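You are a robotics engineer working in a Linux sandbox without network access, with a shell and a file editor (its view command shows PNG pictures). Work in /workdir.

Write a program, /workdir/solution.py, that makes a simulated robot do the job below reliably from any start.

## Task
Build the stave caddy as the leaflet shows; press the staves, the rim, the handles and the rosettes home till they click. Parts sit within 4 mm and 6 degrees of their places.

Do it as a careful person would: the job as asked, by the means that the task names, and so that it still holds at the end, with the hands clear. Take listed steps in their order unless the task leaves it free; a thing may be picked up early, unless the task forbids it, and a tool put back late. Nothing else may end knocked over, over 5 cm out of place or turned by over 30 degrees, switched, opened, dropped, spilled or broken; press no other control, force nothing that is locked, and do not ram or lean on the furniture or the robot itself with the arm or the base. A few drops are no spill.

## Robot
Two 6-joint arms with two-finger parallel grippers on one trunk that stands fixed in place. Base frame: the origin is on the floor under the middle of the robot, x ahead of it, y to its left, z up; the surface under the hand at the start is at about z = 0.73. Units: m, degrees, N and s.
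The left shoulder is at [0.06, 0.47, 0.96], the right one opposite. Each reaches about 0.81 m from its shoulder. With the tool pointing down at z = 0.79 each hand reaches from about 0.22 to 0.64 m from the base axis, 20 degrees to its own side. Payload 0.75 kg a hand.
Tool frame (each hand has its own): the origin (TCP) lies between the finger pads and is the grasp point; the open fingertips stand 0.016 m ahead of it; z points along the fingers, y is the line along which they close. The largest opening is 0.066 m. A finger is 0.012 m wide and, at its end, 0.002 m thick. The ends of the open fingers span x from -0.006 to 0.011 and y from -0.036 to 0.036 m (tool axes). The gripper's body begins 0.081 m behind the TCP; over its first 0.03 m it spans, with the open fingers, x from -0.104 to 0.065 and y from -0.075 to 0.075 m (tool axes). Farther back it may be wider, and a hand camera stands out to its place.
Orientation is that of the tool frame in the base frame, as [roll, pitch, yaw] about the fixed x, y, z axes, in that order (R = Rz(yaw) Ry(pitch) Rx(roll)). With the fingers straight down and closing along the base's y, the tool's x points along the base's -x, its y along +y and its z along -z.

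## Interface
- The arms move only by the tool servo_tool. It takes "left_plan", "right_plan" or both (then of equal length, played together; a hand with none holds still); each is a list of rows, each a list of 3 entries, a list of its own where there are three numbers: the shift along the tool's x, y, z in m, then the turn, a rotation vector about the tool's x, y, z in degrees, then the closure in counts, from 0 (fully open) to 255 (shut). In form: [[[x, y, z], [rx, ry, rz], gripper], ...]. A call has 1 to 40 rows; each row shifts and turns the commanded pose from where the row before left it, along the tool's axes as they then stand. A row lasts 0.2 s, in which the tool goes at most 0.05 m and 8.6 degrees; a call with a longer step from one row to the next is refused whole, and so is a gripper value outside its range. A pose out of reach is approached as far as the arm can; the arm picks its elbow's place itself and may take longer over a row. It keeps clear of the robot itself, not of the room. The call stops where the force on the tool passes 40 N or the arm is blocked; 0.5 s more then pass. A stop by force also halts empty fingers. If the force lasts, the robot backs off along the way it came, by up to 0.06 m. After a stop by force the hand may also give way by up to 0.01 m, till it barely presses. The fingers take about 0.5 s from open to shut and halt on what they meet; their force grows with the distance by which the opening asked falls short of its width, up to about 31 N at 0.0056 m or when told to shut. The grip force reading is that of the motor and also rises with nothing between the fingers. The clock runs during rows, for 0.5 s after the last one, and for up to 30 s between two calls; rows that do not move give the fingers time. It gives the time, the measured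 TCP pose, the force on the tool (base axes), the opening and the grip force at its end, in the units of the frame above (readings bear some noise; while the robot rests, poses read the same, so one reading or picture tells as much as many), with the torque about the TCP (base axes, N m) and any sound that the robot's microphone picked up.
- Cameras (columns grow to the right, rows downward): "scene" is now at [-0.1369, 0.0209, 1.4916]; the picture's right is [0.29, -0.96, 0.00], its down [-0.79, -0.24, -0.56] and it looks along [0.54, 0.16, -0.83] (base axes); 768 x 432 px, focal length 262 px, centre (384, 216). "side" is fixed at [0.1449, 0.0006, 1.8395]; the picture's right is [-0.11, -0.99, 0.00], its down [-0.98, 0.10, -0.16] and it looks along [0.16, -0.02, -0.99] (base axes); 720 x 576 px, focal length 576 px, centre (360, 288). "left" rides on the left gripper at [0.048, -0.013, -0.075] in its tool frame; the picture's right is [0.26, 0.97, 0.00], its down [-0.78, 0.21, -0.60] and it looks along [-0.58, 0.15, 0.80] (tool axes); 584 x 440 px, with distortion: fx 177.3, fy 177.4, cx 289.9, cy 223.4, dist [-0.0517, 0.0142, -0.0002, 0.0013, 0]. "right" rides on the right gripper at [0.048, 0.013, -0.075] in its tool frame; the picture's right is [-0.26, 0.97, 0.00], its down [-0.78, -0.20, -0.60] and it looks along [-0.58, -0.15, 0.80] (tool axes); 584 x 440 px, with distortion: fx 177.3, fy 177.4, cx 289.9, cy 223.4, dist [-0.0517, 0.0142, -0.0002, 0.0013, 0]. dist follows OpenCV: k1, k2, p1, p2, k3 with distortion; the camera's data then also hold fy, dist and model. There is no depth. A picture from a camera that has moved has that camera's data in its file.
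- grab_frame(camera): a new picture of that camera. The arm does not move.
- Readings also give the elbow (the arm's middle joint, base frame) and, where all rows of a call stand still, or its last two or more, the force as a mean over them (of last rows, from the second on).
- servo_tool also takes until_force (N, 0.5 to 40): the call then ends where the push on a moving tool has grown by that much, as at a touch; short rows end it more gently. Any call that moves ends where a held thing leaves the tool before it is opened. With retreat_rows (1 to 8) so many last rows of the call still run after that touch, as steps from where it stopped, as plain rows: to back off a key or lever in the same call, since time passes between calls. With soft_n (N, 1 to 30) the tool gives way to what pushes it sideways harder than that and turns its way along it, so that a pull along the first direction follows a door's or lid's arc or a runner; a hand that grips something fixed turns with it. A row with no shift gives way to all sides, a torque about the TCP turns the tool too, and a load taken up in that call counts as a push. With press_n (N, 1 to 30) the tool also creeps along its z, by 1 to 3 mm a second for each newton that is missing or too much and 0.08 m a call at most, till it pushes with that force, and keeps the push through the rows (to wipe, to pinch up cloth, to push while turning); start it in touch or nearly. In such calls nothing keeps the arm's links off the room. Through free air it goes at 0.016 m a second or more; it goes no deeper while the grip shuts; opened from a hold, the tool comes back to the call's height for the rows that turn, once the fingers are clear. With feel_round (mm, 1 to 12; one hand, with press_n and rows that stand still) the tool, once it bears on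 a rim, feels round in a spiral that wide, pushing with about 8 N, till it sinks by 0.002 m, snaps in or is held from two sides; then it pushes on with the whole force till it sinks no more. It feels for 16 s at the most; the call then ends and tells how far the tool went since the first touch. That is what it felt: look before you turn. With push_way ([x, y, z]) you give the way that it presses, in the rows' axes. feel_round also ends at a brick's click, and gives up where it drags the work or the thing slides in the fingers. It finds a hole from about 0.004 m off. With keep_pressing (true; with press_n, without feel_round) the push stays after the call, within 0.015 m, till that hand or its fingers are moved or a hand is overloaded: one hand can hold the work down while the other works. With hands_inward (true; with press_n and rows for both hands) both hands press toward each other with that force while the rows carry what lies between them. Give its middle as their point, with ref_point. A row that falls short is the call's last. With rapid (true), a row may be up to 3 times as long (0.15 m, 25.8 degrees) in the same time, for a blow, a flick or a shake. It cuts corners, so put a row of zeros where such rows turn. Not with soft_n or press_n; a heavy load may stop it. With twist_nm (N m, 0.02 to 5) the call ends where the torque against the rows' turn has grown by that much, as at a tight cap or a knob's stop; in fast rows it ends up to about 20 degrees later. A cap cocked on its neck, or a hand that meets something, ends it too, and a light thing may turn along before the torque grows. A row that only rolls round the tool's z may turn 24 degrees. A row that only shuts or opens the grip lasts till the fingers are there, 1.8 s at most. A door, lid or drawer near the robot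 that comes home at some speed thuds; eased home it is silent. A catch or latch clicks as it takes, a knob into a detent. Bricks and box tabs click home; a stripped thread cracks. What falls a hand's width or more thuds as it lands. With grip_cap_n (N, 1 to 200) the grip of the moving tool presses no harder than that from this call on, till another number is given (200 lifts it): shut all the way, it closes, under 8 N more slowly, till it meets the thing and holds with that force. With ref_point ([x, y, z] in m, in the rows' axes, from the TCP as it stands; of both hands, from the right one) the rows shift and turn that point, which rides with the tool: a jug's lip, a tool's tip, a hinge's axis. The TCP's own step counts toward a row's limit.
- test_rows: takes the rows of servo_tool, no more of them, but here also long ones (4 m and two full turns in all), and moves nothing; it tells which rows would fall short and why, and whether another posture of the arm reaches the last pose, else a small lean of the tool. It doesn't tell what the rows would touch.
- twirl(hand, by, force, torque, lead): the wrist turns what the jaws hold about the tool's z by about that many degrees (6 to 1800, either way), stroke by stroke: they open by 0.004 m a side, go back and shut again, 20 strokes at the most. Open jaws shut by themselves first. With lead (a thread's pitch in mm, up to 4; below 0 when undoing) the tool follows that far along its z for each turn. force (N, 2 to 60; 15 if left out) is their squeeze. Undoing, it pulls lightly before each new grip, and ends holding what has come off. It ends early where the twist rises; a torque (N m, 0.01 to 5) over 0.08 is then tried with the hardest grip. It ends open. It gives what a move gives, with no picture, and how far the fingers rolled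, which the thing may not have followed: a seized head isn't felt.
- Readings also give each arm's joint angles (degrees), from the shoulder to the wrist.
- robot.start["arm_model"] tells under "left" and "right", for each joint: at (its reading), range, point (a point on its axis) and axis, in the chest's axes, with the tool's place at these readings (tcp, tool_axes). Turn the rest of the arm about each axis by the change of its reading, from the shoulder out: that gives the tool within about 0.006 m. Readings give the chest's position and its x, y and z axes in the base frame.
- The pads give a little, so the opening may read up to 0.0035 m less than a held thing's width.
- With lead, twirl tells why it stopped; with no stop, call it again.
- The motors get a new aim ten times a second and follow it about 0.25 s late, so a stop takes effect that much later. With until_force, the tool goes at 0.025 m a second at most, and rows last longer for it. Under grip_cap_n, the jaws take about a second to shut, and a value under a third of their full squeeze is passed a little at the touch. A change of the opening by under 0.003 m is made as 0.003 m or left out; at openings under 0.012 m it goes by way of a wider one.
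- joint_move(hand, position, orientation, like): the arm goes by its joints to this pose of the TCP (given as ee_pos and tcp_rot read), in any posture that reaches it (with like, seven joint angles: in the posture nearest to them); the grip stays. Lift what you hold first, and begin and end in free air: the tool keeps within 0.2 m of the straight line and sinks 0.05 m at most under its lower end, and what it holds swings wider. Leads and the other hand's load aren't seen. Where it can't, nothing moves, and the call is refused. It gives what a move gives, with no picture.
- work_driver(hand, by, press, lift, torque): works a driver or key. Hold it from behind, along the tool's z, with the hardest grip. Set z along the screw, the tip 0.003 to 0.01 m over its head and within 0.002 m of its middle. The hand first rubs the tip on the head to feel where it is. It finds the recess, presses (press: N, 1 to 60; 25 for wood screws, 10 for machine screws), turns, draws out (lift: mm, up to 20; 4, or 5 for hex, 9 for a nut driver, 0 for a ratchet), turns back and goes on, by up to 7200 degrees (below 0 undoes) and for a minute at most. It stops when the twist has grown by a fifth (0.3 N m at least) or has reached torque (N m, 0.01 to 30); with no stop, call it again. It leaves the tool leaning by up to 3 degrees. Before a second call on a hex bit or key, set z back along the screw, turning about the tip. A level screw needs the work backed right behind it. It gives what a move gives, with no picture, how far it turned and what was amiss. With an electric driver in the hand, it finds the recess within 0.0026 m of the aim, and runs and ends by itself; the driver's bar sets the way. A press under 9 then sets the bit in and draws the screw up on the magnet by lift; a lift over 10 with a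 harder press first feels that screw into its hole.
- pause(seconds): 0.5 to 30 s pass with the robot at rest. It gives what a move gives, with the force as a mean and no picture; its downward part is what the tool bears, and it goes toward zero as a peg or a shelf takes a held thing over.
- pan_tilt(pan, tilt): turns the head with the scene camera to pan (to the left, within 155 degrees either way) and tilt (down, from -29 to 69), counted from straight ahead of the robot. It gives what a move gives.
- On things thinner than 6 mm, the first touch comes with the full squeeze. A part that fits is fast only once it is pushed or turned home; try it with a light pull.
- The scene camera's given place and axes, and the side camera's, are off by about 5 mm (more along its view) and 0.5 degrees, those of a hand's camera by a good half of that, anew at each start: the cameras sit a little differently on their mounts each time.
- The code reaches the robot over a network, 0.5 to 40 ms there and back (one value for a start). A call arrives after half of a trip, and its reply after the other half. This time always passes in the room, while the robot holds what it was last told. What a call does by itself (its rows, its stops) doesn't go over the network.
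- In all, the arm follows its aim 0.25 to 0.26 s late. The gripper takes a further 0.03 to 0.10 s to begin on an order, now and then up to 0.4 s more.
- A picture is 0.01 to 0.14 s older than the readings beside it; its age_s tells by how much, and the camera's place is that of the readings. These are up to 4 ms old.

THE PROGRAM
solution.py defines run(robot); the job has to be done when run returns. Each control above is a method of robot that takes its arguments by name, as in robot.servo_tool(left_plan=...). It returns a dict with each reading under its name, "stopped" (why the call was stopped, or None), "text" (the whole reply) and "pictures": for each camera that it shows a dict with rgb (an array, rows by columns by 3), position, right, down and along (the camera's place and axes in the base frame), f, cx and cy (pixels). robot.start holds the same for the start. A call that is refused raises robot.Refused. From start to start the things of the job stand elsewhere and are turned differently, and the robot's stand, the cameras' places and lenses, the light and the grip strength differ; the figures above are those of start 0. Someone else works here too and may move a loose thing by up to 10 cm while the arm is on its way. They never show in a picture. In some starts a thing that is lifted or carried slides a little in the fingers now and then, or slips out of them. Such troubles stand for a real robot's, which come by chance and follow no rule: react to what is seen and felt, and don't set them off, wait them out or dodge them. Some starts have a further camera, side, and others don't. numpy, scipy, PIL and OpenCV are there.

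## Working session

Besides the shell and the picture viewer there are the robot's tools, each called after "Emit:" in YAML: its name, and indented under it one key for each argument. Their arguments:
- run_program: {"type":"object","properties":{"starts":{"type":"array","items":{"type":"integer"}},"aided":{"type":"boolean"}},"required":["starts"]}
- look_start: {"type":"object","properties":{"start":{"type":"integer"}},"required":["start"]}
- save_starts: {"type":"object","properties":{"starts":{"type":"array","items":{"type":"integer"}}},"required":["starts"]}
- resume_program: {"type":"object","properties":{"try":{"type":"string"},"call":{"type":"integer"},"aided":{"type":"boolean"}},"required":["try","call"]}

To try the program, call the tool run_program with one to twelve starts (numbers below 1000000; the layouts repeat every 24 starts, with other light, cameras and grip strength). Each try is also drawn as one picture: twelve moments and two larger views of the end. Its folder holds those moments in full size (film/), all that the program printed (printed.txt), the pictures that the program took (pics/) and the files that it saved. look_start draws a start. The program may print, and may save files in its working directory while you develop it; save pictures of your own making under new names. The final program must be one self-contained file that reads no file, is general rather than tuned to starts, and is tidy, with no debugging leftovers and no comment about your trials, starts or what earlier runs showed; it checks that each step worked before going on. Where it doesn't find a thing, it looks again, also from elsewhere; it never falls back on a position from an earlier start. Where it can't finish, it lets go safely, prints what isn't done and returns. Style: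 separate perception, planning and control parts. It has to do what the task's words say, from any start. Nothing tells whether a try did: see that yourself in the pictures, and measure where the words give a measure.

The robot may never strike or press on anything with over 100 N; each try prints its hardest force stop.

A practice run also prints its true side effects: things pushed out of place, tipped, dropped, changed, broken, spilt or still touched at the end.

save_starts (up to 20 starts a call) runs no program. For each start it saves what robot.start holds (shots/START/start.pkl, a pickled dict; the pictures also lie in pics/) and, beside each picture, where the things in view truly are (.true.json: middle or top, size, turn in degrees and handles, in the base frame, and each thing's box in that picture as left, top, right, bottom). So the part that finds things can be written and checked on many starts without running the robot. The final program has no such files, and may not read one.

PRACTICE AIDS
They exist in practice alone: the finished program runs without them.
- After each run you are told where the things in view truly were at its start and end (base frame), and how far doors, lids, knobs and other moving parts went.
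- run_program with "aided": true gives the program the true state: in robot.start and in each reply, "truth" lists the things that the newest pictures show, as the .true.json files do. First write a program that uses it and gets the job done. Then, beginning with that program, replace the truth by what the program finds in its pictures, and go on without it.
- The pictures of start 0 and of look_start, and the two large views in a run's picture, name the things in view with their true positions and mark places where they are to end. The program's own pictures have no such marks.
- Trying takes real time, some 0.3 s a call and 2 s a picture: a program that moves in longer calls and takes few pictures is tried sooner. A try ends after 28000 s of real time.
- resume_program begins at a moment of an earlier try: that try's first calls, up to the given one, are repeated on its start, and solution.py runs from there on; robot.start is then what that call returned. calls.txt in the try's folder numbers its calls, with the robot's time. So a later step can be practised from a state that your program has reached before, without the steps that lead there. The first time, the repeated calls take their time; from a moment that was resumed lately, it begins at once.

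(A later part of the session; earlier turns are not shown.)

Emit:
run_program:
  starts: [96,97,98,99,100,101,102,103,104,105,106,107]
  aided: true

```text
start 96: the program ran to its end; ended at 1435 s after 827 calls; force stops 0; side effects: none; picture: runs/075_start96/film.png
truly, at the start (base frame, m): drilled caddy base middle [0.343, 0.019, 0.739], turned -5.0 degrees; lining pad middle [0.28, -0.36, 0.745], turned -90.0 degrees; plaited band middle [0.466, 0.233, 0.747], turned -86.0 degrees; plaited band middle [0.296, 0.382, 0.747], turned -86.0 degrees; plaited band middle [0.456, 0.393, 0.747], turned -86.0 degrees; plaited band middle [0.307, 0.223, 0.747], turned -86.0 degrees; wooden stave middle [0.475, -0.175, 0.786], turned -90.0 degrees; wooden stave middle [0.475, -0.225, 0.786], turned -90.0 degrees; wooden stave middle [0.475, -0.275, 0.786], turned -90.0 degrees; wooden stave middle [0.475, -0.325, 0.786], turned -90.0 degrees; wooden stave middle [0.475, -0.375, 0.786], turned -90.0 degrees; wooden stave middle [0.52, -0.175, 0.786], turned -90.0 degrees; wooden stave middle [0.52, -0.225, 0.786], turned -90.0 degrees; wooden stave middle [0.52, -0.275, 0.786], turned -90.0 degrees; wooden stave middle [0.52, -0.325, 0.786], turned -90.0 degrees; wooden stave middle [0.52, -0.375, 0.786], turned -90.0 degrees
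truly, at the end (base frame, m): drilled caddy base middle [0.313, -0.04, 0.739], turned -14.0 degrees; lining pad middle [0.314, -0.04, 0.755], turned 166.0 degrees; plaited band middle [0.313, -0.041, 0.757], turned -14.0 degrees; plaited band middle [0.313, -0.041, 0.775], turned -14.0 degrees; plaited band middle [0.312, -0.041, 0.793], turned -14.0 degrees; plaited band middle [0.313, -0.042, 0.811], turned -14.0 degrees; wooden stave middle [0.357, -0.012, 0.784], turned -83.0 degrees; wooden stave middle [0.322, -0.003, 0.784], turned -48.0 degrees; wooden stave middle [0.37, -0.035, 0.784], turned -29.0 degrees; wooden stave middle [0.287, 0.005, 0.784], turned -42.0 degrees; wooden stave middle [0.265, -0.01, 0.784], turned -38.0 degrees; wooden stave middle [0.361, -0.07, 0.784], turned -72.0 degrees; wooden stave middle [0.339, -0.086, 0.784], turned -52.0 degrees; wooden stave middle [0.256, -0.045, 0.784], turned -40.0 degrees; wooden stave middle [0.304, -0.077, 0.784], turned -43.0 degrees; wooden stave middle [0.269, -0.069, 0.784], turned -23.0 degrees
The caddy is built.

start 97: the program ran to its end; ended at 2580 s after 1385 calls; force stops 1, the hardest at 52 N; side effects: none; picture: runs/075_start97/film.png
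truly, at the start (base frame, m): drilled caddy base middle [0.292, 0.07, 0.739], turned -88.0 degrees; lining pad middle [0.211, -0.334, 0.745], turned -157.0 degrees; plaited band middle [0.438, 0.236, 0.747], turned 107.0 degrees; plaited band middle [0.24, 0.413, 0.747], turned 176.0 degrees; plaited band middle [0.42, 0.445, 0.747], turned -90.0 degrees; plaited band middle [0.28, 0.247, 0.747], turned -117.0 degrees; wooden stave middle [0.425, -0.125, 0.786], turned -90.0 degrees; wooden stave middle [0.425, -0.175, 0.786], turned -90.0 degrees; wooden stave middle [0.425, -0.225, 0.786], turned -90.0 degrees; wooden stave middle [0.425, -0.275, 0.786], turned -90.0 degrees; wooden stave middle [0.425, -0.325, 0.786], turned -90.0 degrees; wooden stave middle [0.47, -0.125, 0.786], turned -90.0 degrees; wooden stave middle [0.47, -0.175, 0.786], turned -90.0 degrees; wooden stave middle [0.47, -0.225, 0.786], turned -90.0 degrees; wooden stave middle [0.47, -0.275, 0.786], turned -90.0 degrees; wooden stave middle [0.47, -0.325, 0.786], turned -90.0 degrees
truly, at the end (base frame, m): drilled caddy base middle [0.307, -0.003, 0.739], turned -13.0 degrees; lining pad middle [0.308, -0.003, 0.755], turned 167.0 degrees; plaited band middle [0.307, -0.002, 0.757], turned 167.0 degrees; plaited band middle [0.308, -0.004, 0.775], turned 167.0 degrees; plaited band middle [0.307, -0.004, 0.793], turned -13.0 degrees; plaited band middle [0.307, -0.004, 0.811], turned -13.0 degrees; wooden stave middle [0.351, 0.026, 0.784], turned -74.0 degrees; wooden stave middle [0.316, 0.034, 0.784], turned -69.0 degrees; wooden stave middle [0.364, 0.003, 0.784], turned -47.0 degrees; wooden stave middle [0.281, 0.043, 0.784], turned -47.0 degrees; wooden stave middle [0.259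, 0.027, 0.784], turned -40.0 degrees; wooden stave middle [0.356, -0.033, 0.784], turned -75.0 degrees; wooden stave middle [0.334, -0.048, 0.784], turned -81.0 degrees; wooden stave middle [0.251, -0.008, 0.784], turned -57.0 degrees; wooden stave middle [0.299, -0.04, 0.784], turned -47.0 degrees; wooden stave middle [0.264, -0.031, 0.784], turned -25.0 degrees
Stopped, as it does not come to sit right. Not done: the rosettes.

start 98: the program ran to its end; ended at 1350 s after 755 calls; force stops 0; side effects: none; picture: runs/075_start98/film.png
truly, at the start (base frame, m): drilled caddy base middle [0.368, 0.042, 0.739], turned -63.0 degrees; lining pad middle [0.304, -0.406, 0.745], turned -87.0 degrees; plaited band middle [0.449, 0.23, 0.747], turned -91.0 degrees; plaited band middle [0.291, 0.391, 0.747], turned -91.0 degrees; plaited band middle [0.451, 0.39, 0.747], turned -91.0 degrees; plaited band middle [0.289, 0.232, 0.747], turned -91.0 degrees; wooden stave middle [0.469, -0.171, 0.786], turned -93.0 degrees; wooden stave middle [0.467, -0.221, 0.786], turned -93.0 degrees; wooden stave middle [0.464, -0.271, 0.786], turned -93.0 degrees; wooden stave middle [0.461, -0.32, 0.786], turned -93.0 degrees; wooden stave middle [0.458, -0.37, 0.786], turned -93.0 degrees; wooden stave middle [0.514, -0.173, 0.786], turned -93.0 degrees; wooden stave middle [0.511, -0.223, 0.786], turned -93.0 degrees; wooden stave middle [0.509, -0.273, 0.786], turned -93.0 degrees; wooden stave middle [0.506, -0.323, 0.786], turned -93.0 degrees; wooden stave middle [0.503, -0.373, 0.786], turned -93.0 degrees
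truly, at the end (base frame, m): drilled caddy base middle [0.315, -0.027, 0.739], turned -11.0 degrees; lining pad middle [0.314, -0.025, 0.755], turned 170.0 degrees; plaited band middle [0.314, -0.027, 0.757], turned -11.0 degrees; plaited band middle [0.313, -0.027, 0.775], turned -11.0 degrees; plaited band middle [0.315, -0.026, 0.793], turned -11.0 degrees; plaited band middle [0.315, -0.027, 0.811], turned -11.0 degrees; wooden stave middle [0.357, 0.004, 0.784], turned -77.0 degrees; wooden stave middle [0.371, -0.019, 0.784], turned -54.0 degrees; wooden stave middle [0.322, 0.011, 0.784], turned -56.0 degrees; wooden stave middle [0.286, 0.017, 0.784], turned -41.0 degrees; wooden stave middle [0.364, -0.054, 0.784], turned -55.0 degrees; wooden stave middle [0.265, 0.001, 0.784], turned -61.0 degrees; wooden stave middle [0.343, -0.071, 0.784], turned -77.0 degrees; wooden stave middle [0.258, -0.034, 0.784], turned -40.0 degrees; wooden stave middle [0.308, -0.064, 0.784], turned -68.0 degrees; wooden stave middle [0.272, -0.057, 0.784], turned -21.0 degrees
The caddy is built.

start 99: the program ran to its end; ended at 1399 s after 802 calls; force stops 0; side effects: none; picture: runs/075_start99/film.png
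truly, at the start (base frame, m): drilled caddy base middle [0.406, 0.079, 0.739], turned 166.0 degrees; lining pad middle [0.273, -0.352, 0.745], turned -129.0 degrees; plaited band middle [0.449, 0.246, 0.747], turned -78.0 degrees; plaited band middle [0.291, 0.429, 0.747], turned -84.0 degrees; plaited band middle [0.524, 0.453, 0.747], turned -90.0 degrees; plaited band middle [0.307, 0.27, 0.747], turned -84.0 degrees; wooden stave middle [0.482, -0.12, 0.786], turned -91.0 degrees; wooden stave middle [0.48, -0.17, 0.786], turned -91.0 degrees; wooden stave middle [0.479, -0.22, 0.786], turned -91.0 degrees; wooden stave middle [0.478, -0.27, 0.786], turned -91.0 degrees; wooden stave middle [0.477, -0.32, 0.786], turned -91.0 degrees; wooden stave middle [0.527, -0.122, 0.786], turned -91.0 degrees; wooden stave middle [0.525, -0.172, 0.786], turned -91.0 degrees; wooden stave middle [0.524, -0.221, 0.786], turned -91.0 degrees; wooden stave middle [0.523, -0.271, 0.786], turned -91.0 degrees; wooden stave middle [0.522, -0.321, 0.786], turned -91.0 degrees
truly, at the end (base frame, m): drilled caddy base middle [0.312, 0.012, 0.739], turned 165.0 degrees; lining pad middle [0.313, 0.012, 0.755], turned 166.0 degrees; plaited band middle [0.313, 0.01, 0.757], turned -15.0 degrees; plaited band middle [0.313, 0.01, 0.775], turned -15.0 degrees; plaited band middle [0.311, 0.011, 0.793], turned -14.0 degrees; plaited band middle [0.313, 0.011, 0.811], turned -15.0 degrees; wooden stave middle [0.357, 0.04, 0.784], turned -78.0 degrees; wooden stave middle [0.322, 0.049, 0.784], turned -72.0 degrees; wooden stave middle [0.369, 0.016, 0.784], turned -55.0 degrees; wooden stave middle [0.287, 0.058, 0.784], turned -39.0 degrees; wooden stave middle [0.265, 0.043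, 0.784], turned -42.0 degrees; wooden stave middle [0.36, -0.019, 0.784], turned -81.0 degrees; wooden stave middle [0.338, -0.034, 0.784], turned -76.0 degrees; wooden stave middle [0.256, 0.008, 0.784], turned -10.0 degrees; wooden stave middle [0.303, -0.025, 0.784], turned -50.0 degrees; wooden stave middle [0.268, -0.016, 0.784], turned -25.0 degrees
The caddy is built.

start 100: the program ran to its end; ended at 1422 s after 804 calls; force stops 0; side effects: none; picture: runs/075_start100/film.png
truly, at the start (base frame, m): drilled caddy base middle [0.461, 0.054, 0.739], turned -151.0 degrees; lining pad middle [0.393, -0.372, 0.745], turned 45.0 degrees; plaited band middle [0.577, 0.27, 0.747], turned 144.0 degrees; plaited band middle [0.413, 0.43, 0.747], turned 171.0 degrees; plaited band middle [0.57, 0.445, 0.747], turned -90.0 degrees; plaited band middle [0.376, 0.266, 0.747], turned 41.0 degrees; wooden stave middle [0.558, -0.146, 0.786], turned -90.0 degrees; wooden stave middle [0.559, -0.196, 0.786], turned -90.0 degrees; wooden stave middle [0.559, -0.246, 0.786], turned -90.0 degrees; wooden stave middle [0.559, -0.296, 0.786], turned -90.0 degrees; wooden stave middle [0.559, -0.346, 0.786], turned -90.0 degrees; wooden stave middle [0.603, -0.145, 0.786], turned -90.0 degrees; wooden stave middle [0.604, -0.195, 0.786], turned -90.0 degrees; wooden stave middle [0.604, -0.245, 0.786], turned -90.0 degrees; wooden stave middle [0.604, -0.295, 0.786], turned -90.0 degrees; wooden stave middle [0.604, -0.345, 0.786], turned -90.0 degrees
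truly, at the end (base frame, m): drilled caddy base middle [0.356, -0.012, 0.739], turned 171.0 degrees; lining pad middle [0.356, -0.012, 0.755], turned -10.0 degrees; plaited band middle [0.355, -0.013, 0.757], turned 171.0 degrees; plaited band middle [0.357, -0.013, 0.775], turned 171.0 degrees; plaited band middle [0.355, -0.013, 0.793], turned -10.0 degrees; plaited band middle [0.357, -0.014, 0.811], turned -9.0 degrees; wooden stave middle [0.398, 0.019, 0.784], turned -70.0 degrees; wooden stave middle [0.412, -0.003, 0.784], turned -34.0 degrees; wooden stave middle [0.362, 0.025, 0.784], turned -57.0 degrees; wooden stave middle [0.327, 0.031, 0.784], turned -43.0 degrees; wooden stave middle [0.406, -0.039, 0.784], turned -56.0 degrees; wooden stave middle [0.306, 0.014, 0.784], turned -72.0 degrees; wooden stave middle [0.385, -0.056, 0.784], turned -57.0 degrees; wooden stave middle [0.35, -0.05, 0.784], turned -50.0 degrees; wooden stave middle [0.3, -0.021, 0.784], turned -39.0 degrees; wooden stave middle [0.314, -0.044, 0.784], turned -20.0 degrees
The caddy is built.

start 101: the program ran to its end; ended at 1337 s after 757 calls; force stops 0; side effects: none; picture: runs/075_start101/film.png
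truly, at the start (base frame, m): drilled caddy base middle [0.561, -0.004, 0.739], turned -110.0 degrees; lining pad middle [0.371, -0.382, 0.745], turned -24.0 degrees; plaited band middle [0.579, 0.173, 0.747], turned 85.0 degrees; plaited band middle [0.395, 0.389, 0.747], turned -89.0 degrees; plaited band middle [0.546, 0.363, 0.747], turned -111.0 degrees; plaited band middle [0.376, 0.197, 0.747], turned -136.0 degrees; wooden stave middle [0.575, -0.175, 0.786], turned -90.0 degrees; wooden stave middle [0.575, -0.225, 0.786], turned -90.0 degrees; wooden stave middle [0.575, -0.275, 0.786], turned -90.0 degrees; wooden stave middle [0.575, -0.325, 0.786], turned -90.0 degrees; wooden stave middle [0.575, -0.375, 0.786], turned -90.0 degrees; wooden stave middle [0.62, -0.175, 0.786], turned -90.0 degrees; wooden stave middle [0.62, -0.225, 0.786], turned -90.0 degrees; wooden stave middle [0.62, -0.275, 0.786], turned -90.0 degrees; wooden stave middle [0.62, -0.325, 0.786], turned -90.0 degrees; wooden stave middle [0.62, -0.375, 0.786], turned -90.0 degrees
truly, at the end (base frame, m): drilled caddy base middle [0.365, -0.026, 0.739], turned 166.0 degrees; lining pad middle [0.366, -0.027, 0.755], turned -14.0 degrees; plaited band middle [0.365, -0.028, 0.757], turned -14.0 degrees; plaited band middle [0.364, -0.028, 0.775], turned -14.0 degrees; plaited band middle [0.365, -0.027, 0.793], turned 167.0 degrees; plaited band middle [0.365, -0.028, 0.811], turned 166.0 degrees; wooden stave middle [0.409, 0.002, 0.784], turned -67.0 degrees; wooden stave middle [0.422, -0.021, 0.784], turned -33.0 degrees; wooden stave middle [0.374, 0.011, 0.784], turned -53.0 degrees; wooden stave middle [0.339, 0.019, 0.784], turned -45.0 degrees; wooden stave middle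 [0.413, -0.056, 0.784], turned -57.0 degrees; wooden stave middle [0.317, 0.004, 0.784], turned -56.0 degrees; wooden stave middle [0.391, -0.072, 0.784], turned -57.0 degrees; wooden stave middle [0.308, -0.031, 0.784], turned -43.0 degrees; wooden stave middle [0.356, -0.063, 0.784], turned -53.0 degrees; wooden stave middle [0.321, -0.055, 0.784], turned -30.0 degrees
The caddy is built.

start 102: the program ran to its end; ended at 1335 s after 751 calls; force stops 0; side effects: none; picture: runs/075_start102/film.png
truly, at the start (base frame, m): drilled caddy base middle [0.468, 0.02, 0.739], turned -149.0 degrees; lining pad middle [0.33, -0.36, 0.745], turned -90.0 degrees; plaited band middle [0.539, 0.218, 0.747], turned -88.0 degrees; plaited band middle [0.33, 0.407, 0.747], turned 7.0 degrees; plaited band middle [0.536, 0.387, 0.747], turned -94.0 degrees; plaited band middle [0.366, 0.228, 0.747], turned -176.0 degrees; wooden stave middle [0.525, -0.175, 0.786], turned -90.0 degrees; wooden stave middle [0.525, -0.225, 0.786], turned -90.0 degrees; wooden stave middle [0.525, -0.275, 0.786], turned -90.0 degrees; wooden stave middle [0.525, -0.325, 0.786], turned -90.0 degrees; wooden stave middle [0.525, -0.375, 0.786], turned -90.0 degrees; wooden stave middle [0.57, -0.175, 0.786], turned -90.0 degrees; wooden stave middle [0.57, -0.225, 0.786], turned -90.0 degrees; wooden stave middle [0.57, -0.275, 0.786], turned -90.0 degrees; wooden stave middle [0.57, -0.325, 0.786], turned -90.0 degrees; wooden stave middle [0.57, -0.375, 0.786], turned -90.0 degrees
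truly, at the end (base frame, m): drilled caddy base middle [0.307, -0.021, 0.739], turned 167.0 degrees; lining pad middle [0.305, -0.023, 0.755], turned 165.0 degrees; plaited band middle [0.308, -0.023, 0.757], turned 167.0 degrees; plaited band middle [0.308, -0.023, 0.775], turned -13.0 degrees; plaited band middle [0.308, -0.023, 0.793], turned -13.0 degrees; plaited band middle [0.308, -0.023, 0.811], turned 167.0 degrees; wooden stave middle [0.35, 0.008, 0.784], turned -76.0 degrees; wooden stave middle [0.315, 0.016, 0.784], turned -54.0 degrees; wooden stave middle [0.363, -0.016, 0.784], turned -30.0 degrees; wooden stave middle [0.28, 0.024, 0.784], turned -44.0 degrees; wooden stave middle [0.258, 0.008, 0.784], turned -40.0 degrees; wooden stave middle [0.355, -0.051, 0.784], turned -65.0 degrees; wooden stave middle [0.333, -0.066, 0.784], turned -59.0 degrees; wooden stave middle [0.25, -0.027, 0.784], turned -42.0 degrees; wooden stave middle [0.298, -0.058, 0.784], turned -45.0 degrees; wooden stave middle [0.263, -0.05, 0.784], turned -31.0 degrees
The caddy is built.

start 103: the program ran to its end; ended at 2242 s after 1274 calls; force stops 0; side effects: none; picture: runs/075_start103/film.png
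truly, at the start (base frame, m): drilled caddy base middle [0.408, -0.051, 0.739], turned 32.0 degrees; lining pad middle [0.335, -0.446, 0.745], turned -83.0 degrees; plaited band middle [0.509, 0.211, 0.747], turned -87.0 degrees; plaited band middle [0.367, 0.328, 0.747], turned -76.0 degrees; plaited band middle [0.533, 0.394, 0.747], turned -3.0 degrees; plaited band middle [0.364, 0.166, 0.747], turned -168.0 degrees; wooden stave middle [0.508, -0.24, 0.786], turned -83.0 degrees; wooden stave middle [0.513, -0.289, 0.786], turned -83.0 degrees; wooden stave middle [0.519, -0.339, 0.786], turned -83.0 degrees; wooden stave middle [0.525, -0.389, 0.786], turned -83.0 degrees; wooden stave middle [0.531, -0.438, 0.786], turned -83.0 degrees; wooden stave middle [0.552, -0.234, 0.786], turned -83.0 degrees; wooden stave middle [0.558, -0.284, 0.786], turned -83.0 degrees; wooden stave middle [0.564, -0.334, 0.786], turned -83.0 degrees; wooden stave middle [0.57, -0.383, 0.786], turned -83.0 degrees; wooden stave middle [0.575, -0.433, 0.786], turned -83.0 degrees
truly, at the end (base frame, m): drilled caddy base middle [0.303, -0.019, 0.739], turned -11.0 degrees; lining pad middle [0.301, -0.02, 0.755], turned -12.0 degrees; plaited band middle [0.303, -0.02, 0.757], turned -11.0 degrees; plaited band middle [0.303, -0.021, 0.775], turned -11.0 degrees; plaited band middle [0.301, -0.02, 0.793], turned -12.0 degrees; plaited band middle [0.304, -0.021, 0.811], turned 169.0 degrees; wooden stave middle [0.345, 0.011, 0.784], turned -47.0 degrees; wooden stave middle [0.359, -0.012, 0.784], turned -13.0 degrees; wooden stave middle [0.31, 0.018, 0.784], turned -45.0 degrees; wooden stave middle [0.275, 0.025, 0.784], turned -34.0 degrees; wooden stave middle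 [0.352, -0.048, 0.784], turned -11.0 degrees; wooden stave middle [0.253, 0.009, 0.784], turned -41.0 degrees; wooden stave middle [0.33, -0.064, 0.784], turned -33.0 degrees; wooden stave middle [0.246, -0.026, 0.784], turned -36.0 degrees; wooden stave middle [0.295, -0.057, 0.784], turned -35.0 degrees; wooden stave middle [0.26, -0.049, 0.784], turned -4.0 degrees
Stopped, as it does not come to sit right. Not done: the handles, the rosettes.

start 104: the program ran to its end; ended at 1290 s after 748 calls; force stops 0; side effects: none; picture: runs/075_start104/film.png
truly, at the start (base frame, m): drilled caddy base middle [0.434, 0.072, 0.739], turned -26.0 degrees; lining pad middle [0.269, -0.34, 0.745], turned -3.0 degrees; plaited band middle [0.475, 0.274, 0.747], turned -59.0 degrees; plaited band middle [0.315, 0.457, 0.747], turned -90.0 degrees; plaited band middle [0.475, 0.456, 0.747], turned -90.0 degrees; plaited band middle [0.288, 0.254, 0.747], turned -154.0 degrees; wooden stave middle [0.467, -0.115, 0.786], turned -90.0 degrees; wooden stave middle [0.467, -0.165, 0.786], turned -90.0 degrees; wooden stave middle [0.467, -0.215, 0.786], turned -90.0 degrees; wooden stave middle [0.466, -0.265, 0.786], turned -90.0 degrees; wooden stave middle [0.466, -0.315, 0.786], turned -90.0 degrees; wooden stave middle [0.512, -0.116, 0.786], turned -90.0 degrees; wooden stave middle [0.512, -0.166, 0.786], turned -90.0 degrees; wooden stave middle [0.512, -0.216, 0.786], turned -90.0 degrees; wooden stave middle [0.511, -0.266, 0.786], turned -90.0 degrees; wooden stave middle [0.511, -0.316, 0.786], turned -90.0 degrees
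truly, at the end (base frame, m): drilled caddy base middle [0.316, 0.009, 0.739], turned -19.0 degrees; lining pad middle [0.316, 0.008, 0.755], turned -20.0 degrees; plaited band middle [0.316, 0.007, 0.757], turned -19.0 degrees; plaited band middle [0.316, 0.008, 0.775], turned -19.0 degrees; plaited band middle [0.316, 0.008, 0.793], turned -20.0 degrees; plaited band middle [0.316, 0.008, 0.811], turned -20.0 degrees; wooden stave middle [0.363, 0.033, 0.784], turned -73.0 degrees; wooden stave middle [0.329, 0.045, 0.784], turned -65.0 degrees; wooden stave middle [0.295, 0.057, 0.784], turned -54.0 degrees; wooden stave middle [0.373, 0.008, 0.784], turned -35.0 degrees; wooden stave middle [0.271, 0.044, 0.784], turned -40.0 degrees; wooden stave middle [0.361, -0.026, 0.784], turned -74.0 degrees; wooden stave middle [0.259, 0.01, 0.784], turned -59.0 degrees; wooden stave middle [0.338, -0.039, 0.784], turned -60.0 degrees; wooden stave middle [0.304, -0.027, 0.784], turned -48.0 degrees; wooden stave middle [0.27, -0.015, 0.784], turned -40.0 degrees
The caddy is built.

start 105: the program ran to its end; ended at 1881 s after 1008 calls; force stops 0; side effects: none; picture: runs/075_start105/film.png
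truly, at the start (base frame, m): drilled caddy base middle [0.533, -0.029, 0.739], turned 114.0 degrees; lining pad middle [0.444, -0.457, 0.745], turned -168.0 degrees; plaited band middle [0.595, 0.216, 0.747], turned -89.0 degrees; plaited band middle [0.46, 0.34, 0.747], turned 3.0 degrees; plaited band middle [0.613, 0.393, 0.747], turned -177.0 degrees; plaited band middle [0.452, 0.201, 0.747], turned 87.0 degrees; wooden stave middle [0.625, -0.225, 0.786], turned -90.0 degrees; wooden stave middle [0.625, -0.275, 0.786], turned -90.0 degrees; wooden stave middle [0.625, -0.325, 0.786], turned -90.0 degrees; wooden stave middle [0.625, -0.375, 0.786], turned -90.0 degrees; wooden stave middle [0.625, -0.425, 0.786], turned -90.0 degrees; wooden stave middle [0.67, -0.225, 0.786], turned -90.0 degrees; wooden stave middle [0.67, -0.275, 0.786], turned -90.0 degrees; wooden stave middle [0.67, -0.325, 0.786], turned -90.0 degrees; wooden stave middle [0.67, -0.375, 0.786], turned -90.0 degrees; wooden stave middle [0.67, -0.425, 0.786], turned -90.0 degrees
truly, at the end (base frame, m): drilled caddy base middle [0.406, -0.024, 0.739], turned 171.0 degrees; lining pad middle [0.405, -0.025, 0.755], turned 170.0 degrees; plaited band middle [0.595, 0.216, 0.747], turned -89.0 degrees; plaited band middle [0.46, 0.34, 0.747], turned 3.0 degrees; plaited band middle [0.613, 0.393, 0.747], turned -177.0 degrees; plaited band middle [0.452, 0.201, 0.747], turned 87.0 degrees; wooden stave middle [0.447, 0.007, 0.784], turned -54.0 degrees; wooden stave middle [0.462, -0.015, 0.784], turned -41.0 degrees; wooden stave middle [0.412, 0.013, 0.784], turned -61.0 degrees; wooden stave middle [0.376, 0.019, 0.784], turned -48.0 degrees; wooden stave middle [0.456, -0.051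, 0.784], turned -55.0 degrees; wooden stave middle [0.355, 0.002, 0.784], turned -51.0 degrees; wooden stave middle [0.44, -0.064, 0.795], turned -62.0 degrees; wooden stave middle [0.67, -0.325, 0.786], turned -90.0 degrees; wooden stave middle [0.67, -0.375, 0.786], turned -90.0 degrees; wooden stave middle [0.67, -0.425, 0.786], turned -90.0 degrees
Stopped, as it does not come to sit right. Not done: the staves, the bands, the rim, the handles, the rosettes.

start 106: the program ran to its end; ended at 1300 s after 749 calls; force stops 2, the hardest at 46 N; side effects: none; picture: runs/075_start106/film.png
truly, at the start (base frame, m): drilled caddy base middle [0.48, 0.039, 0.739], turned 35.0 degrees; lining pad middle [0.324, -0.313, 0.745], turned -87.0 degrees; plaited band middle [0.524, 0.275, 0.747], turned -88.0 degrees; plaited band middle [0.358, 0.428, 0.747], turned -88.0 degrees; plaited band middle [0.517, 0.435, 0.747], turned -88.0 degrees; plaited band middle [0.364, 0.268, 0.747], turned -88.0 degrees; wooden stave middle [0.508, -0.117, 0.786], turned -87.0 degrees; wooden stave middle [0.511, -0.167, 0.786], turned -87.0 degrees; wooden stave middle [0.514, -0.217, 0.786], turned -87.0 degrees; wooden stave middle [0.517, -0.267, 0.786], turned -87.0 degrees; wooden stave middle [0.519, -0.317, 0.786], turned -87.0 degrees; wooden stave middle [0.553, -0.115, 0.786], turned -87.0 degrees; wooden stave middle [0.556, -0.165, 0.786], turned -87.0 degrees; wooden stave middle [0.559, -0.214, 0.786], turned -87.0 degrees; wooden stave middle [0.561, -0.264, 0.786], turned -87.0 degrees; wooden stave middle [0.564, -0.314, 0.786], turned -87.0 degrees
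truly, at the end (base frame, m): drilled caddy base middle [0.308, 0.001, 0.739], turned -10.0 degrees; lining pad middle [0.309, 0.0, 0.755], turned 170.0 degrees; plaited band middle [0.309, -0.001, 0.757], turned -10.0 degrees; plaited band middle [0.308, -0.001, 0.775], turned -10.0 degrees; plaited band middle [0.307, -0.001, 0.793], turned -10.0 degrees; plaited band middle [0.308, -0.001, 0.811], turned -10.0 degrees; wooden stave middle [0.35, 0.032, 0.784], turned -78.0 degrees; wooden stave middle [0.315, 0.038, 0.784], turned -66.0 degrees; wooden stave middle [0.365, 0.009, 0.784], turned -28.0 degrees; wooden stave middle [0.28, 0.044, 0.784], turned -39.0 degrees; wooden stave middle [0.258, 0.028, 0.784], turned -34.0 degrees; wooden stave middle [0.358, -0.026, 0.784], turned -81.0 degrees; wooden stave middle [0.337, -0.043, 0.784], turned -51.0 degrees; wooden stave middle [0.252, -0.008, 0.784], turned -36.0 degrees; wooden stave middle [0.302, -0.037, 0.784], turned -50.0 degrees; wooden stave middle [0.266, -0.031, 0.784], turned -23.0 degrees
The caddy is built.

start 107: the program ran to its end; ended at 1697 s after 935 calls; force stops 0; side effects: none; picture: runs/075_start107/film.png
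truly, at the start (base frame, m): drilled caddy base middle [0.36, -0.018, 0.739], turned -160.0 degrees; lining pad middle [0.211, -0.399, 0.745], turned -164.0 degrees; plaited band middle [0.422, 0.179, 0.747], turned -4.0 degrees; plaited band middle [0.227, 0.376, 0.747], turned -169.0 degrees; plaited band middle [0.498, 0.382, 0.747], turned 5.0 degrees; plaited band middle [0.273, 0.213, 0.747], turned -76.0 degrees; wooden stave middle [0.425, -0.196, 0.786], turned -91.0 degrees; wooden stave middle [0.424, -0.246, 0.786], turned -91.0 degrees; wooden stave middle [0.423, -0.296, 0.786], turned -91.0 degrees; wooden stave middle [0.423, -0.346, 0.786], turned -91.0 degrees; wooden stave middle [0.422, -0.396, 0.786], turned -91.0 degrees; wooden stave middle [0.47, -0.197, 0.786], turned -91.0 degrees; wooden stave middle [0.469, -0.247, 0.786], turned -91.0 degrees; wooden stave middle [0.468, -0.297, 0.786], turned -91.0 degrees; wooden stave middle [0.468, -0.347, 0.786], turned -91.0 degrees; wooden stave middle [0.467, -0.397, 0.786], turned -91.0 degrees
truly, at the end (base frame, m): drilled caddy base middle [0.305, -0.027, 0.739], turned 169.0 degrees; lining pad middle [0.306, -0.027, 0.755], turned 170.0 degrees; plaited band middle [0.304, -0.027, 0.757], turned -11.0 degrees; plaited band middle [0.305, -0.028, 0.775], turned -12.0 degrees; plaited band middle [0.305, -0.028, 0.793], turned -11.0 degrees; plaited band middle [0.305, -0.028, 0.811], turned -11.0 degrees; wooden stave middle [0.347, 0.003, 0.784], turned -81.0 degrees; wooden stave middle [0.361, -0.02, 0.784], turned -41.0 degrees; wooden stave middle [0.312, 0.01, 0.784], turned -54.0 degrees; wooden stave middle [0.277, 0.017, 0.784], turned -45.0 degrees; wooden stave middle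 [0.355, -0.055, 0.784], turned -49.0 degrees; wooden stave middle [0.255, 0.0, 0.784], turned -64.0 degrees; wooden stave middle [0.333, -0.071, 0.784], turned -66.0 degrees; wooden stave middle [0.249, -0.035, 0.784], turned -42.0 degrees; wooden stave middle [0.298, -0.065, 0.784], turned -45.0 degrees; wooden stave middle [0.263, -0.058, 0.784], turned -11.0 degrees
Stopped, as it does not come to sit right. Not done: the rosettes.
```

```bash
cd /workdir/runs; for s in 96 97 98 99 100 101 102 103 104 105 106 107; do echo "== $s"; grep -E "TROUBLE|STUCK|RESYNC|TRUTH False|TRUTH True False|left the tool|thud" 075_start$s/log.txt | cut -c1-110 | head -14; done
```

```text
== 96
[127] TROUBLE it has missed its hole
[552] TROUBLE the band does not hang right in the fingers
[559] TRUTH False False [([0.314, -0.038, 0.757], -13.0, 0)]
[748] TROUBLE it has missed its hole
== 97
[118] RESYNC right [ 0.04  0.    0.3   0.02  0.05  0.12  0.3   0.55  0.27  0.35 -0.05  0.02]
[201] TROUBLE the stave rack is no longer where it was
[566]    >> stopped in row 4 (left hand): the held thing left the tool; the commanded pose is now the measured
[566] TROUBLE the left arm was stopped: stopped in row 4 (left hand): the held thing left the tool; the comman
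[569] RESYNC left [ 0.   -0.03  0.   -0.01 -0.13 -0.07 -0.05  0.06  0.12 -0.13  0.01  0.18]
[575] TRUTH False False []
[589] TROUBLE the fingers pinch the band
[596] TRUTH False False []
[661]    >> stopped in row 4 (left hand): the held thing left the tool; the commanded pose is now the measured
[661] TROUBLE the left arm was stopped: stopped in row 4 (left hand): the held thing left the tool; the comman
[664] RESYNC left [-0.03 -0.02  0.22 -0.1  -0.04 -0.04  0.17  0.02  0.03  0.03  0.2   0.21]
[670] TRUTH False False [([0.306, -0.001, 0.757], 167.0, 0)]
[681] TROUBLE the left arm was stopped: stopped in row 1 (left hand): the force on the tool passed its limit a
[684] RESYNC left [-0.05 -0.01  0.22  0.01 -0.06 -0.08  0.17 -0.    0.21  0.08  0.2  -0.09]
== 98
[513] TROUBLE the band does not hang right in the fingers
[520] TRUTH False False [([0.315, -0.025, 0.775], -10.0, 0)]
== 99
[473] TROUBLE the fingers pinch the band
[480] TRUTH False False []
[578] TROUBLE the band does not hang right in the fingers
[585] TRUTH False False [([0.311, 0.015, 0.793], -14.0, 0)]
[599] TROUBLE the fingers pinch the band
[606] TRUTH False False [([0.311, 0.015, 0.793], -14.0, 0)]
== 100
[451] TROUBLE the fingers pinch the band
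[458] TRUTH False False [([0.357, -0.008, 0.757], 171.0, 0)]
[500]    >> heard: thud
[505] TROUBLE the band does not hang right in the fingers
[512] TRUTH False False [([0.358, -0.007, 0.775], 171.0, 0)]
[631] TROUBLE it has missed its hole
[648] TROUBLE it has missed its hole
[662] TROUBLE it has missed its hole
== 101
[65] TROUBLE the fingertips have come out of the holes
[364] TROUBLE it has missed its hole
[538] TROUBLE the fingers pinch the band
[545] TRUTH False False [([0.367, -0.021, 0.793], 168.0, 0)]
[558] TROUBLE the fingers pinch the band
[565] TRUTH False False [([0.367, -0.021, 0.793], 168.0, 0)]
== 102
[154] TROUBLE it has missed its hole
[462] TROUBLE the fingers pinch the band
[469] TRUTH False False []
== 103
[478] TROUBLE the band does not hang right in the fingers
[485] TRUTH False False []
[539] TROUBLE the band does not hang right in the fingers
[546] TRUTH False False [([0.3, -0.022, 0.757], -9.0, 0)]
[595] TROUBLE the fingers pinch the band
[602] TRUTH False False [([0.3, -0.022, 0.775], -9.0, 0)]
[714] TROUBLE it has missed its hole
[738] TROUBLE it has missed its hole
[753] TROUBLE it has missed its hole
[806] RESYNC right [-0.3  -0.19  0.07 -0.35 -0.04 -0.07 -0.18  0.55  0.5   0.11  0.06 -0.09]
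[811]    >> heard: thud
[822] TROUBLE no handle is to be seen
[873] TROUBLE no handle is to be seen
[918] TROUBLE no handle is to be seen
== 104
[470] TROUBLE the fingers pinch the band
[477] TRUTH False False [([0.317, 0.011, 0.775], -20.0, 0)]
[486] TROUBLE the fingers have met something
[493] TRUTH False False [([0.317, 0.011, 0.775], -20.0, 0)]
[597] TROUBLE it has missed its hole
[612] TROUBLE it has missed its hole
[628] TROUBLE it has missed its hole
[645] RESYNC right [-0.07  0.45 -0.05  0.04  0.08  0.07  0.06 -0.03 -0.22 -0.01  0.01 -0.19]
[681] RESYNC right [-0.06  0.33 -0.05  0.35  0.18 -0.04 -0.01  0.06 -0.02 -0.01  0.01 -0.35]
== 105
[283]    >> heard: thud | stopped in row 6 (right hand): the held thing left the tool; the commanded pose is n
[283] TROUBLE the right arm was stopped: stopped in row 6 (right hand): the held thing left the tool; the comm
[286] RESYNC right [ 0.06 -0.02 -0.    0.01 -0.34 -0.11 -0.11 -0.32  0.2  -0.06  0.08 -0.08]
[419] TROUBLE the stave that has left the rack is not to be seen
[504] TROUBLE the stave that has left the rack is not to be seen
[597] TROUBLE the stave that has left the rack is not to be seen
[682] TROUBLE the stave that has left the rack is not to be seen
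[759] TROUBLE the stave that has left the rack is not to be seen
[836] TROUBLE the stave that has left the rack is not to be seen
[913] TROUBLE the stave that has left the rack is not to be seen
[998] TROUBLE the stave that has left the rack is not to be seen
== 106
[84] TROUBLE the left arm was stopped: stopped in row 3 (left hand): the force on the tool passed its limit at
[86] RESYNC left [ 0.   -0.11 -0.02 -0.05  0.04 -0.19  0.    0.18  0.06  0.24  0.2  -0.02]
[94] TROUBLE the left arm was stopped: stopped in row 5 (left hand): the force on the tool passed its limit at
[96] RESYNC left [ 0.   -0.11  0.12 -0.01 -0.04 -0.35  0.    0.11  0.06  0.35  0.2  -0.02]
[637] TROUBLE it has missed its hole
== 107
[93] RESYNC right [ 0.   -0.12  0.23  0.07 -0.21 -0.05  0.3   0.33  0.28  0.32  0.23 -0.06]
[481]    >> stopped in row 4 (left hand): the held thing left the tool; the commanded pose is now the measured
[481] TROUBLE the left arm was stopped: stopped in row 4 (left hand): the held thing left the tool; the comman
[484] RESYNC left [ 0.02  0.13 -0.27  0.04  0.13 -0.13 -0.1   0.21  0.11 -0.03  0.16  0.03]
[490] TRUTH False False [([0.305, -0.024, 0.757], -9.0, 0)]
[510] TROUBLE the fingers pinch the band
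[517] TRUTH False False [([0.305, -0.024, 0.757], -9.0, 0)]
[564] TROUBLE the fingers pinch the band
[571] TRUTH False False [([0.306, -0.024, 0.775], -10.0, 0)]
[690] TROUBLE it has missed its hole
[792] TROUBLE the fingers have met something
[808] TROUBLE the fingers have met something
[822] TROUBLE the fingers have met something
[836] TROUBLE the fingers have met something
```

```bash
cd /workdir/runs; for s in 96 97 98 99 100 101 102 104 106 107; do echo "== $s"; awk '/checkpoint handle/{n++} n>=2' 075_start$s/log.txt | grep -E "sounded|\] again| try |heard|held|closed" | cut -c1-150 | head -14; done
```

```text
== 96
[729] closed 0.024
[734] held rosette [-1.08 -0.15  2.26  7.56 -8.3   1.32 -0.06] 0.782 0.029
[738] sounded [ 0.25  0.73 -0.11] [ 0.3  0.6 11.8] [ 0.09  0.02 -0.16]
[740] held rosette [-0.33  0.19  0.68 -8.26 -2.22  3.13  0.14] 0.808 0.03
[740] again [-1.05  1.94  0.43]
[746] try -0.4 0 [-0.1  -0.33  4.42] [ 0.59  0.03 -0.18] [ 0.36 -0.07 -0.14] [-0.3  0.9 -0.1]
[754] held rosette [ 0.06  0.05  0.2  -4.49  4.74  1.48  0.03] 0.822 0.03
[759] sounded [ 0.2  -0.79 -0.52] [-0.3 -0.2 11.4] [-0.08 -0.03  0.19]
[761] held rosette [ 0.08 -0.02  0.4  -2.63 -0.56  0.46  0.04] 0.782 0.03
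[761] again [-0.18  0.53  0.25]
[770] try -0.4 0 [0.09 0.03 4.56] [ 0.71 -0.26 -2.37] [ 0.51 -0.94 -6.4 ] [ 1.4  2.3 -1.4]
[782]    >> heard: snap
[795] closed 0.024
[800] held rosette [-0.38 -0.1  -0.32 -1.87  1.17 24.02 -0.02] 0.91 0.03
== 97
[930] closed 0.024
[935] held rosette [ 0.13 -0.18 -3.8  -0.53 -0.32 -3.57  0.1 ] 0.885 0.03
[939] sounded [ 0.77 -0.09  1.73] [-0.6 -0.3  6.9] [ 0.94  0.27 -1.75]
[941] held rosette [-0.   -0.   -1.41 -0.72  1.44 -0.09  0.11] 0.832 0.03
[941] again [ 0.78  0.26 -0.87]
[951]    >> heard: snap
[952] try -0.4 0 [-0.07 -0.18  3.17] [ 0.25  0.24 -1.88] [ -1.04  -1.56 -10.64] [1.2 1.  0.5]
[1025] closed 0.0
[1070] closed 0.0
[1115] closed 0.0
[1157] closed 0.0
[1201] closed 0.0
[1243] closed 0.0
[1288] closed 0.0
== 98
[679] closed 0.024
[684] held rosette [ -1.12  -0.13  -1.26   3.04  -2.65 -23.73  -0.16] 0.782 0.028
[687] sounded [-0.05  1.33 -0.07] [ 1.2  0.  11.3] [ 0.14  0.04 -0.19]
[689] held rosette [-0.25 -0.25 -1.16 -3.29 -0.01 -0.97  0.32] 0.784 0.03
[689] again [ 0.13  0.58 -0.7 ]
[699] try -0.4 0 [-0.58 -0.79  4.51] [ 0.07  0.19 -2.27] [-1.05 -1.31 -6.96] [-0.3 -2.  -0.9]
[712]    >> heard: snap
[725] closed 0.024
[730] held rosette [-0.88  0.27  2.11  1.78 -3.63 10.19 -0.27] 0.778 0.03
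[733] sounded [ 0.6   0.2  -1.01] [1.3 2.  9.8] [-0.35 -0.1   0.61]
[735] held rosette [ 0.03 -0.06 -0.55 -0.02  0.19  0.82 -0.26] 0.872 0.031
[735] again [ 0.26 -0.01 -0.33]
[743]    >> heard: snap
[744] try -0.4 0 [-0.84 -0.3   4.6 ] [ 0.93  0.1  -1.48] [  0.39  -0.59 -10.39] [-1.8 -3.1 -1.1]
== 99
[721] closed 0.024
[726] held rosette [  0.42  -0.15  -4.06  -1.15   2.11 -28.75  -0.31] 0.788 0.03
[730] sounded [-0.34  0.35  3.05] [-1.4 -1.9  6.6] [ 2.08  0.18 -2.83]
[732] held rosette [-0.04  0.05 -0.53  0.04  0.14 -0.55 -0.31] 0.853 0.03
[732] again [ 0.16  0.08 -0.33]
[740]    >> heard: snap
[741] try -0.4 0 [-0.01  0.47  5.7 ] [-0.29  0.85 -1.11] [ -0.51   0.16 -10.44] [ 0.7  2.6 -1.3]
[755] closed 0.024
[760] held rosette [  0.43   0.09  -2.38  -1.95  -0.15 -24.64  -0.02] 0.769 0.03
[763] sounded [1.12 0.86 2.14] [2.8 2.1 9.8] [ 1.23  0.31 -2.1 ]
[765] held rosette [ 0.08 -0.11 -1.39 -0.75 -0.41 -0.29 -0.  ] 0.833 0.03
[765] again [ 0.47  0.17 -0.84]
[775] try -0.4 0 [-0.37 -0.81  4.11] [-1.07  0.89 -1.1 ] [-1.55 -0.46 -6.65] [ 0.8 -0.2  1.4]
[791]    >> heard: snap
== 100
[716] closed 0.024
[721] held rosette [  0.4    0.18   1.62   3.15  -0.31 -24.82  -0.02] 0.795 0.029
[725] sounded [0.87 0.34 0.34] [ 0.8  1.3 10.6] [ 0.39  0.05 -0.54]
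[727] held rosette [ 0.05  0.04 -0.29  0.63  0.28 -0.82  0.01] 0.885 0.03
[727] again [ 0.2  -0.07 -0.19]
[742] try -0.4 0 [-0.54 -0.69  4.21] [ 0.14  0.73 -1.69] [-0.45  0.29 -6.29] [-0.4  0.9 -0.9]
[758]    >> heard: snap
[772] closed 0.024
[777] held rosette [ 0.58  0.43 -0.43  0.57 -0.87 -6.18  0.04] 0.727 0.03
[782] sounded [1.19 1.02 1.66] [-0.1  1.2  8.1] [ 0.99  0.08 -1.69]
[784] held rosette [ 0.04 -0.04 -1.47 -1.98  0.15 -0.01 -0.11] 0.795 0.03
[784] again [ 0.57  0.55 -0.89]
[792]    >> heard: snap
[793] try -0.4 0 [-0.3  -0.2   4.99] [ 1.2   1.2  -1.91] [-0.87 -1.85 -9.63] [-2.7 -3.2 -2.8]
== 101
[676] closed 0.024
[681] held rosette [  0.01   0.17   4.61  -2.89  -7.61 -14.64   0.13] 0.859 0.03
[686] sounded [0.81 0.14 0.21] [0.2 0.5 8.3] [ 0.25  0.07 -0.44]
[688] held rosette [ 0.37 -0.02  0.29  0.11  4.16  0.18  0.15] 0.803 0.03
[688] again [ 1.18 -0.07  0.23]
[697] try -0.4 0 [-0.48 -0.88  3.15] [-0.02 -0.78 -1.22] [-0.72 -1.55 -6.54] [-1.4 -0.2 -1.4]
[712]    >> heard: snap
[725] closed 0.024
[730] held rosette [  0.14   0.07   0.74  -0.19  -0.58 -29.56  -0.09] 0.803 0.029
[734] sounded [0.49 0.47 0.43] [ 0.3 -1.5  5.1] [ 0.45  0.04 -0.62]
[736] held rosette [-0.03  0.05 -0.07  1.32  0.27 -0.05 -0.12] 0.808 0.03
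[736] again [ 0.05 -0.23 -0.06]
[745]    >> heard: snap
[746] try -0.4 0 [-0.5  -0.87  4.08] [-0.28  0.42 -1.1 ] [-1.24 -0.83 -9.95] [-1.4 -2.2 -2.5]
== 102
[684] closed 0.024
[689] held rosette [ -0.3   -0.18  -2.37  -0.38  -0.44 -24.45   0.03] 0.795 0.03
[694] sounded [0.06 0.9  0.45] [2.1 1.4 9.2] [ 0.36 -0.   -0.64]
[696] held rosette [-0.13  0.17 -1.21 -0.25 -1.06  1.    0.13] 0.769 0.03
[696] again [ 0.03  0.35 -0.74]
[704]    >> heard: snap
[705] try -0.4 0 [-0.15  0.78  3.91] [ 1.78  0.34 -1.53] [ -0.01  -1.48 -10.2 ] [-1.  -0.7  1. ]
[720] closed 0.024
[725] held rosette [ 0.18  0.13  0.87 -1.32  1.4   8.19 -0.04] 0.885 0.03
[728] sounded [1.4  0.89 1.39] [0.8 2.6 9.4] [ 0.8   0.13 -1.47]
[730] held rosette [-0.13 -0.05  0.31  1.21  1.63 -0.16  0.02] 0.861 0.03
[730] again [ 0.13 -0.34  0.18]
[739]    >> heard: snap
[740] try -0.4 0 [ 0.07 -0.29  3.34] [ 1.02  0.53 -0.39] [ -0.51   0.59 -10.79] [-0.3 -0.8 -1.2]
== 104
[680] closed 0.024
[687] held rosette [ 0.17 -0.16 -3.08  1.43  1.5  -8.3  -0.03] 0.76 0.03
[692] sounded [-1.61 -1.25  1.52] [ 0.5 -4.2  5.6] [ 1.39 -0.3  -1.48]
[694] held rosette [ 0.09  0.06 -0.92 -0.71  0.11 -0.78 -0.04] 0.795 0.03
[694] again [ 0.41  0.3  -0.57]
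[701]    >> heard: snap
[702] try -0.4 0 [-0.69 -0.13  4.46] [-0.4   0.11 -1.01] [ -1.75  -0.28 -10.33] [ 1.4  3.8 -1.3]
[715] closed 0.024
[720] held rosette [ -0.72   0.31   1.64  -2.73   0.97 -17.61   0.25] 0.824 0.03
[725] sounded [-0.33  0.96  0.82] [0.9 1.  7.3] [ 0.54 -0.05 -0.97]
[727] held rosette [ 0.08 -0.02  0.8  -2.55 -5.    1.08  0.06] 0.769 0.031
[727] again [-1.28  0.46  0.44]
[736]    >> heard: snap
[737] try -0.4 0 [ 0.85 -0.41  4.95] [ 0.8   0.55 -1.65] [ -0.07  -0.21 -10.75] [ 0.  -0.2 -0.7]
== 106
[671] closed 0.024
[676] held rosette [ 0.33 -0.15 -2.11  0.49  0.6  -4.02 -0.04] 0.846 0.03
[679] sounded [0.11 1.31 0.77] [ 1.7  3.6 10.3] [ 0.52  0.06 -0.92]
[681] held rosette [-0.08  0.05 -0.85  0.43  1.1   0.15  0.01] 0.872 0.03
[681] again [ 0.44  0.02 -0.52]
[690] try -0.4 0 [0.04 0.57 4.32] [-0.6   0.73 -1.59] [-0.87 -0.28 -6.46] [-1.7 -4.2 -2.8]
[705]    >> heard: snap
[719] closed 0.024
[724] held rosette [ 0.19  0.16 -1.73 -2.51  0.75 10.95  0.14] 0.859 0.03
[727] sounded [1.42 1.1  1.71] [1.3 0.3 9. ] [ 0.95  0.11 -1.74]
[729] held rosette [ 0.22 -0.14 -1.61  0.55  2.81  0.26  0.02] 0.846 0.03
[729] again [ 1.36 -0.14 -1.  ]
[737]    >> heard: snap
[738] try -0.4 0 [-0.52 -0.32  4.87] [ 0.16  1.58 -2.17] [ -0.86  -0.63 -10.12] [0.6 1.7 2.5]
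== 107
[740] closed 0.024
[745] held rosette [ 0.89  0.05 -2.03  2.31 -2.55 11.89 -0.01] 0.849 0.03
[748] sounded [0.09 0.52 1.49] [-0.2 -0.1  6.3] [ 1.22  0.66 -1.46]
[750] held rosette [ 0.08 -0.03 -0.96  1.57  1.69  0.9  -0.07] 0.846 0.03
[750] again [ 0.74 -0.26 -0.7 ]
[762] try -0.4 0 [-0.12 -0.61  4.25] [ 0.31  0.55 -2.41] [-0.92 -2.09 -7.29] [ 0.7 -1.  -1.3]
[779]    >> heard: snap
```

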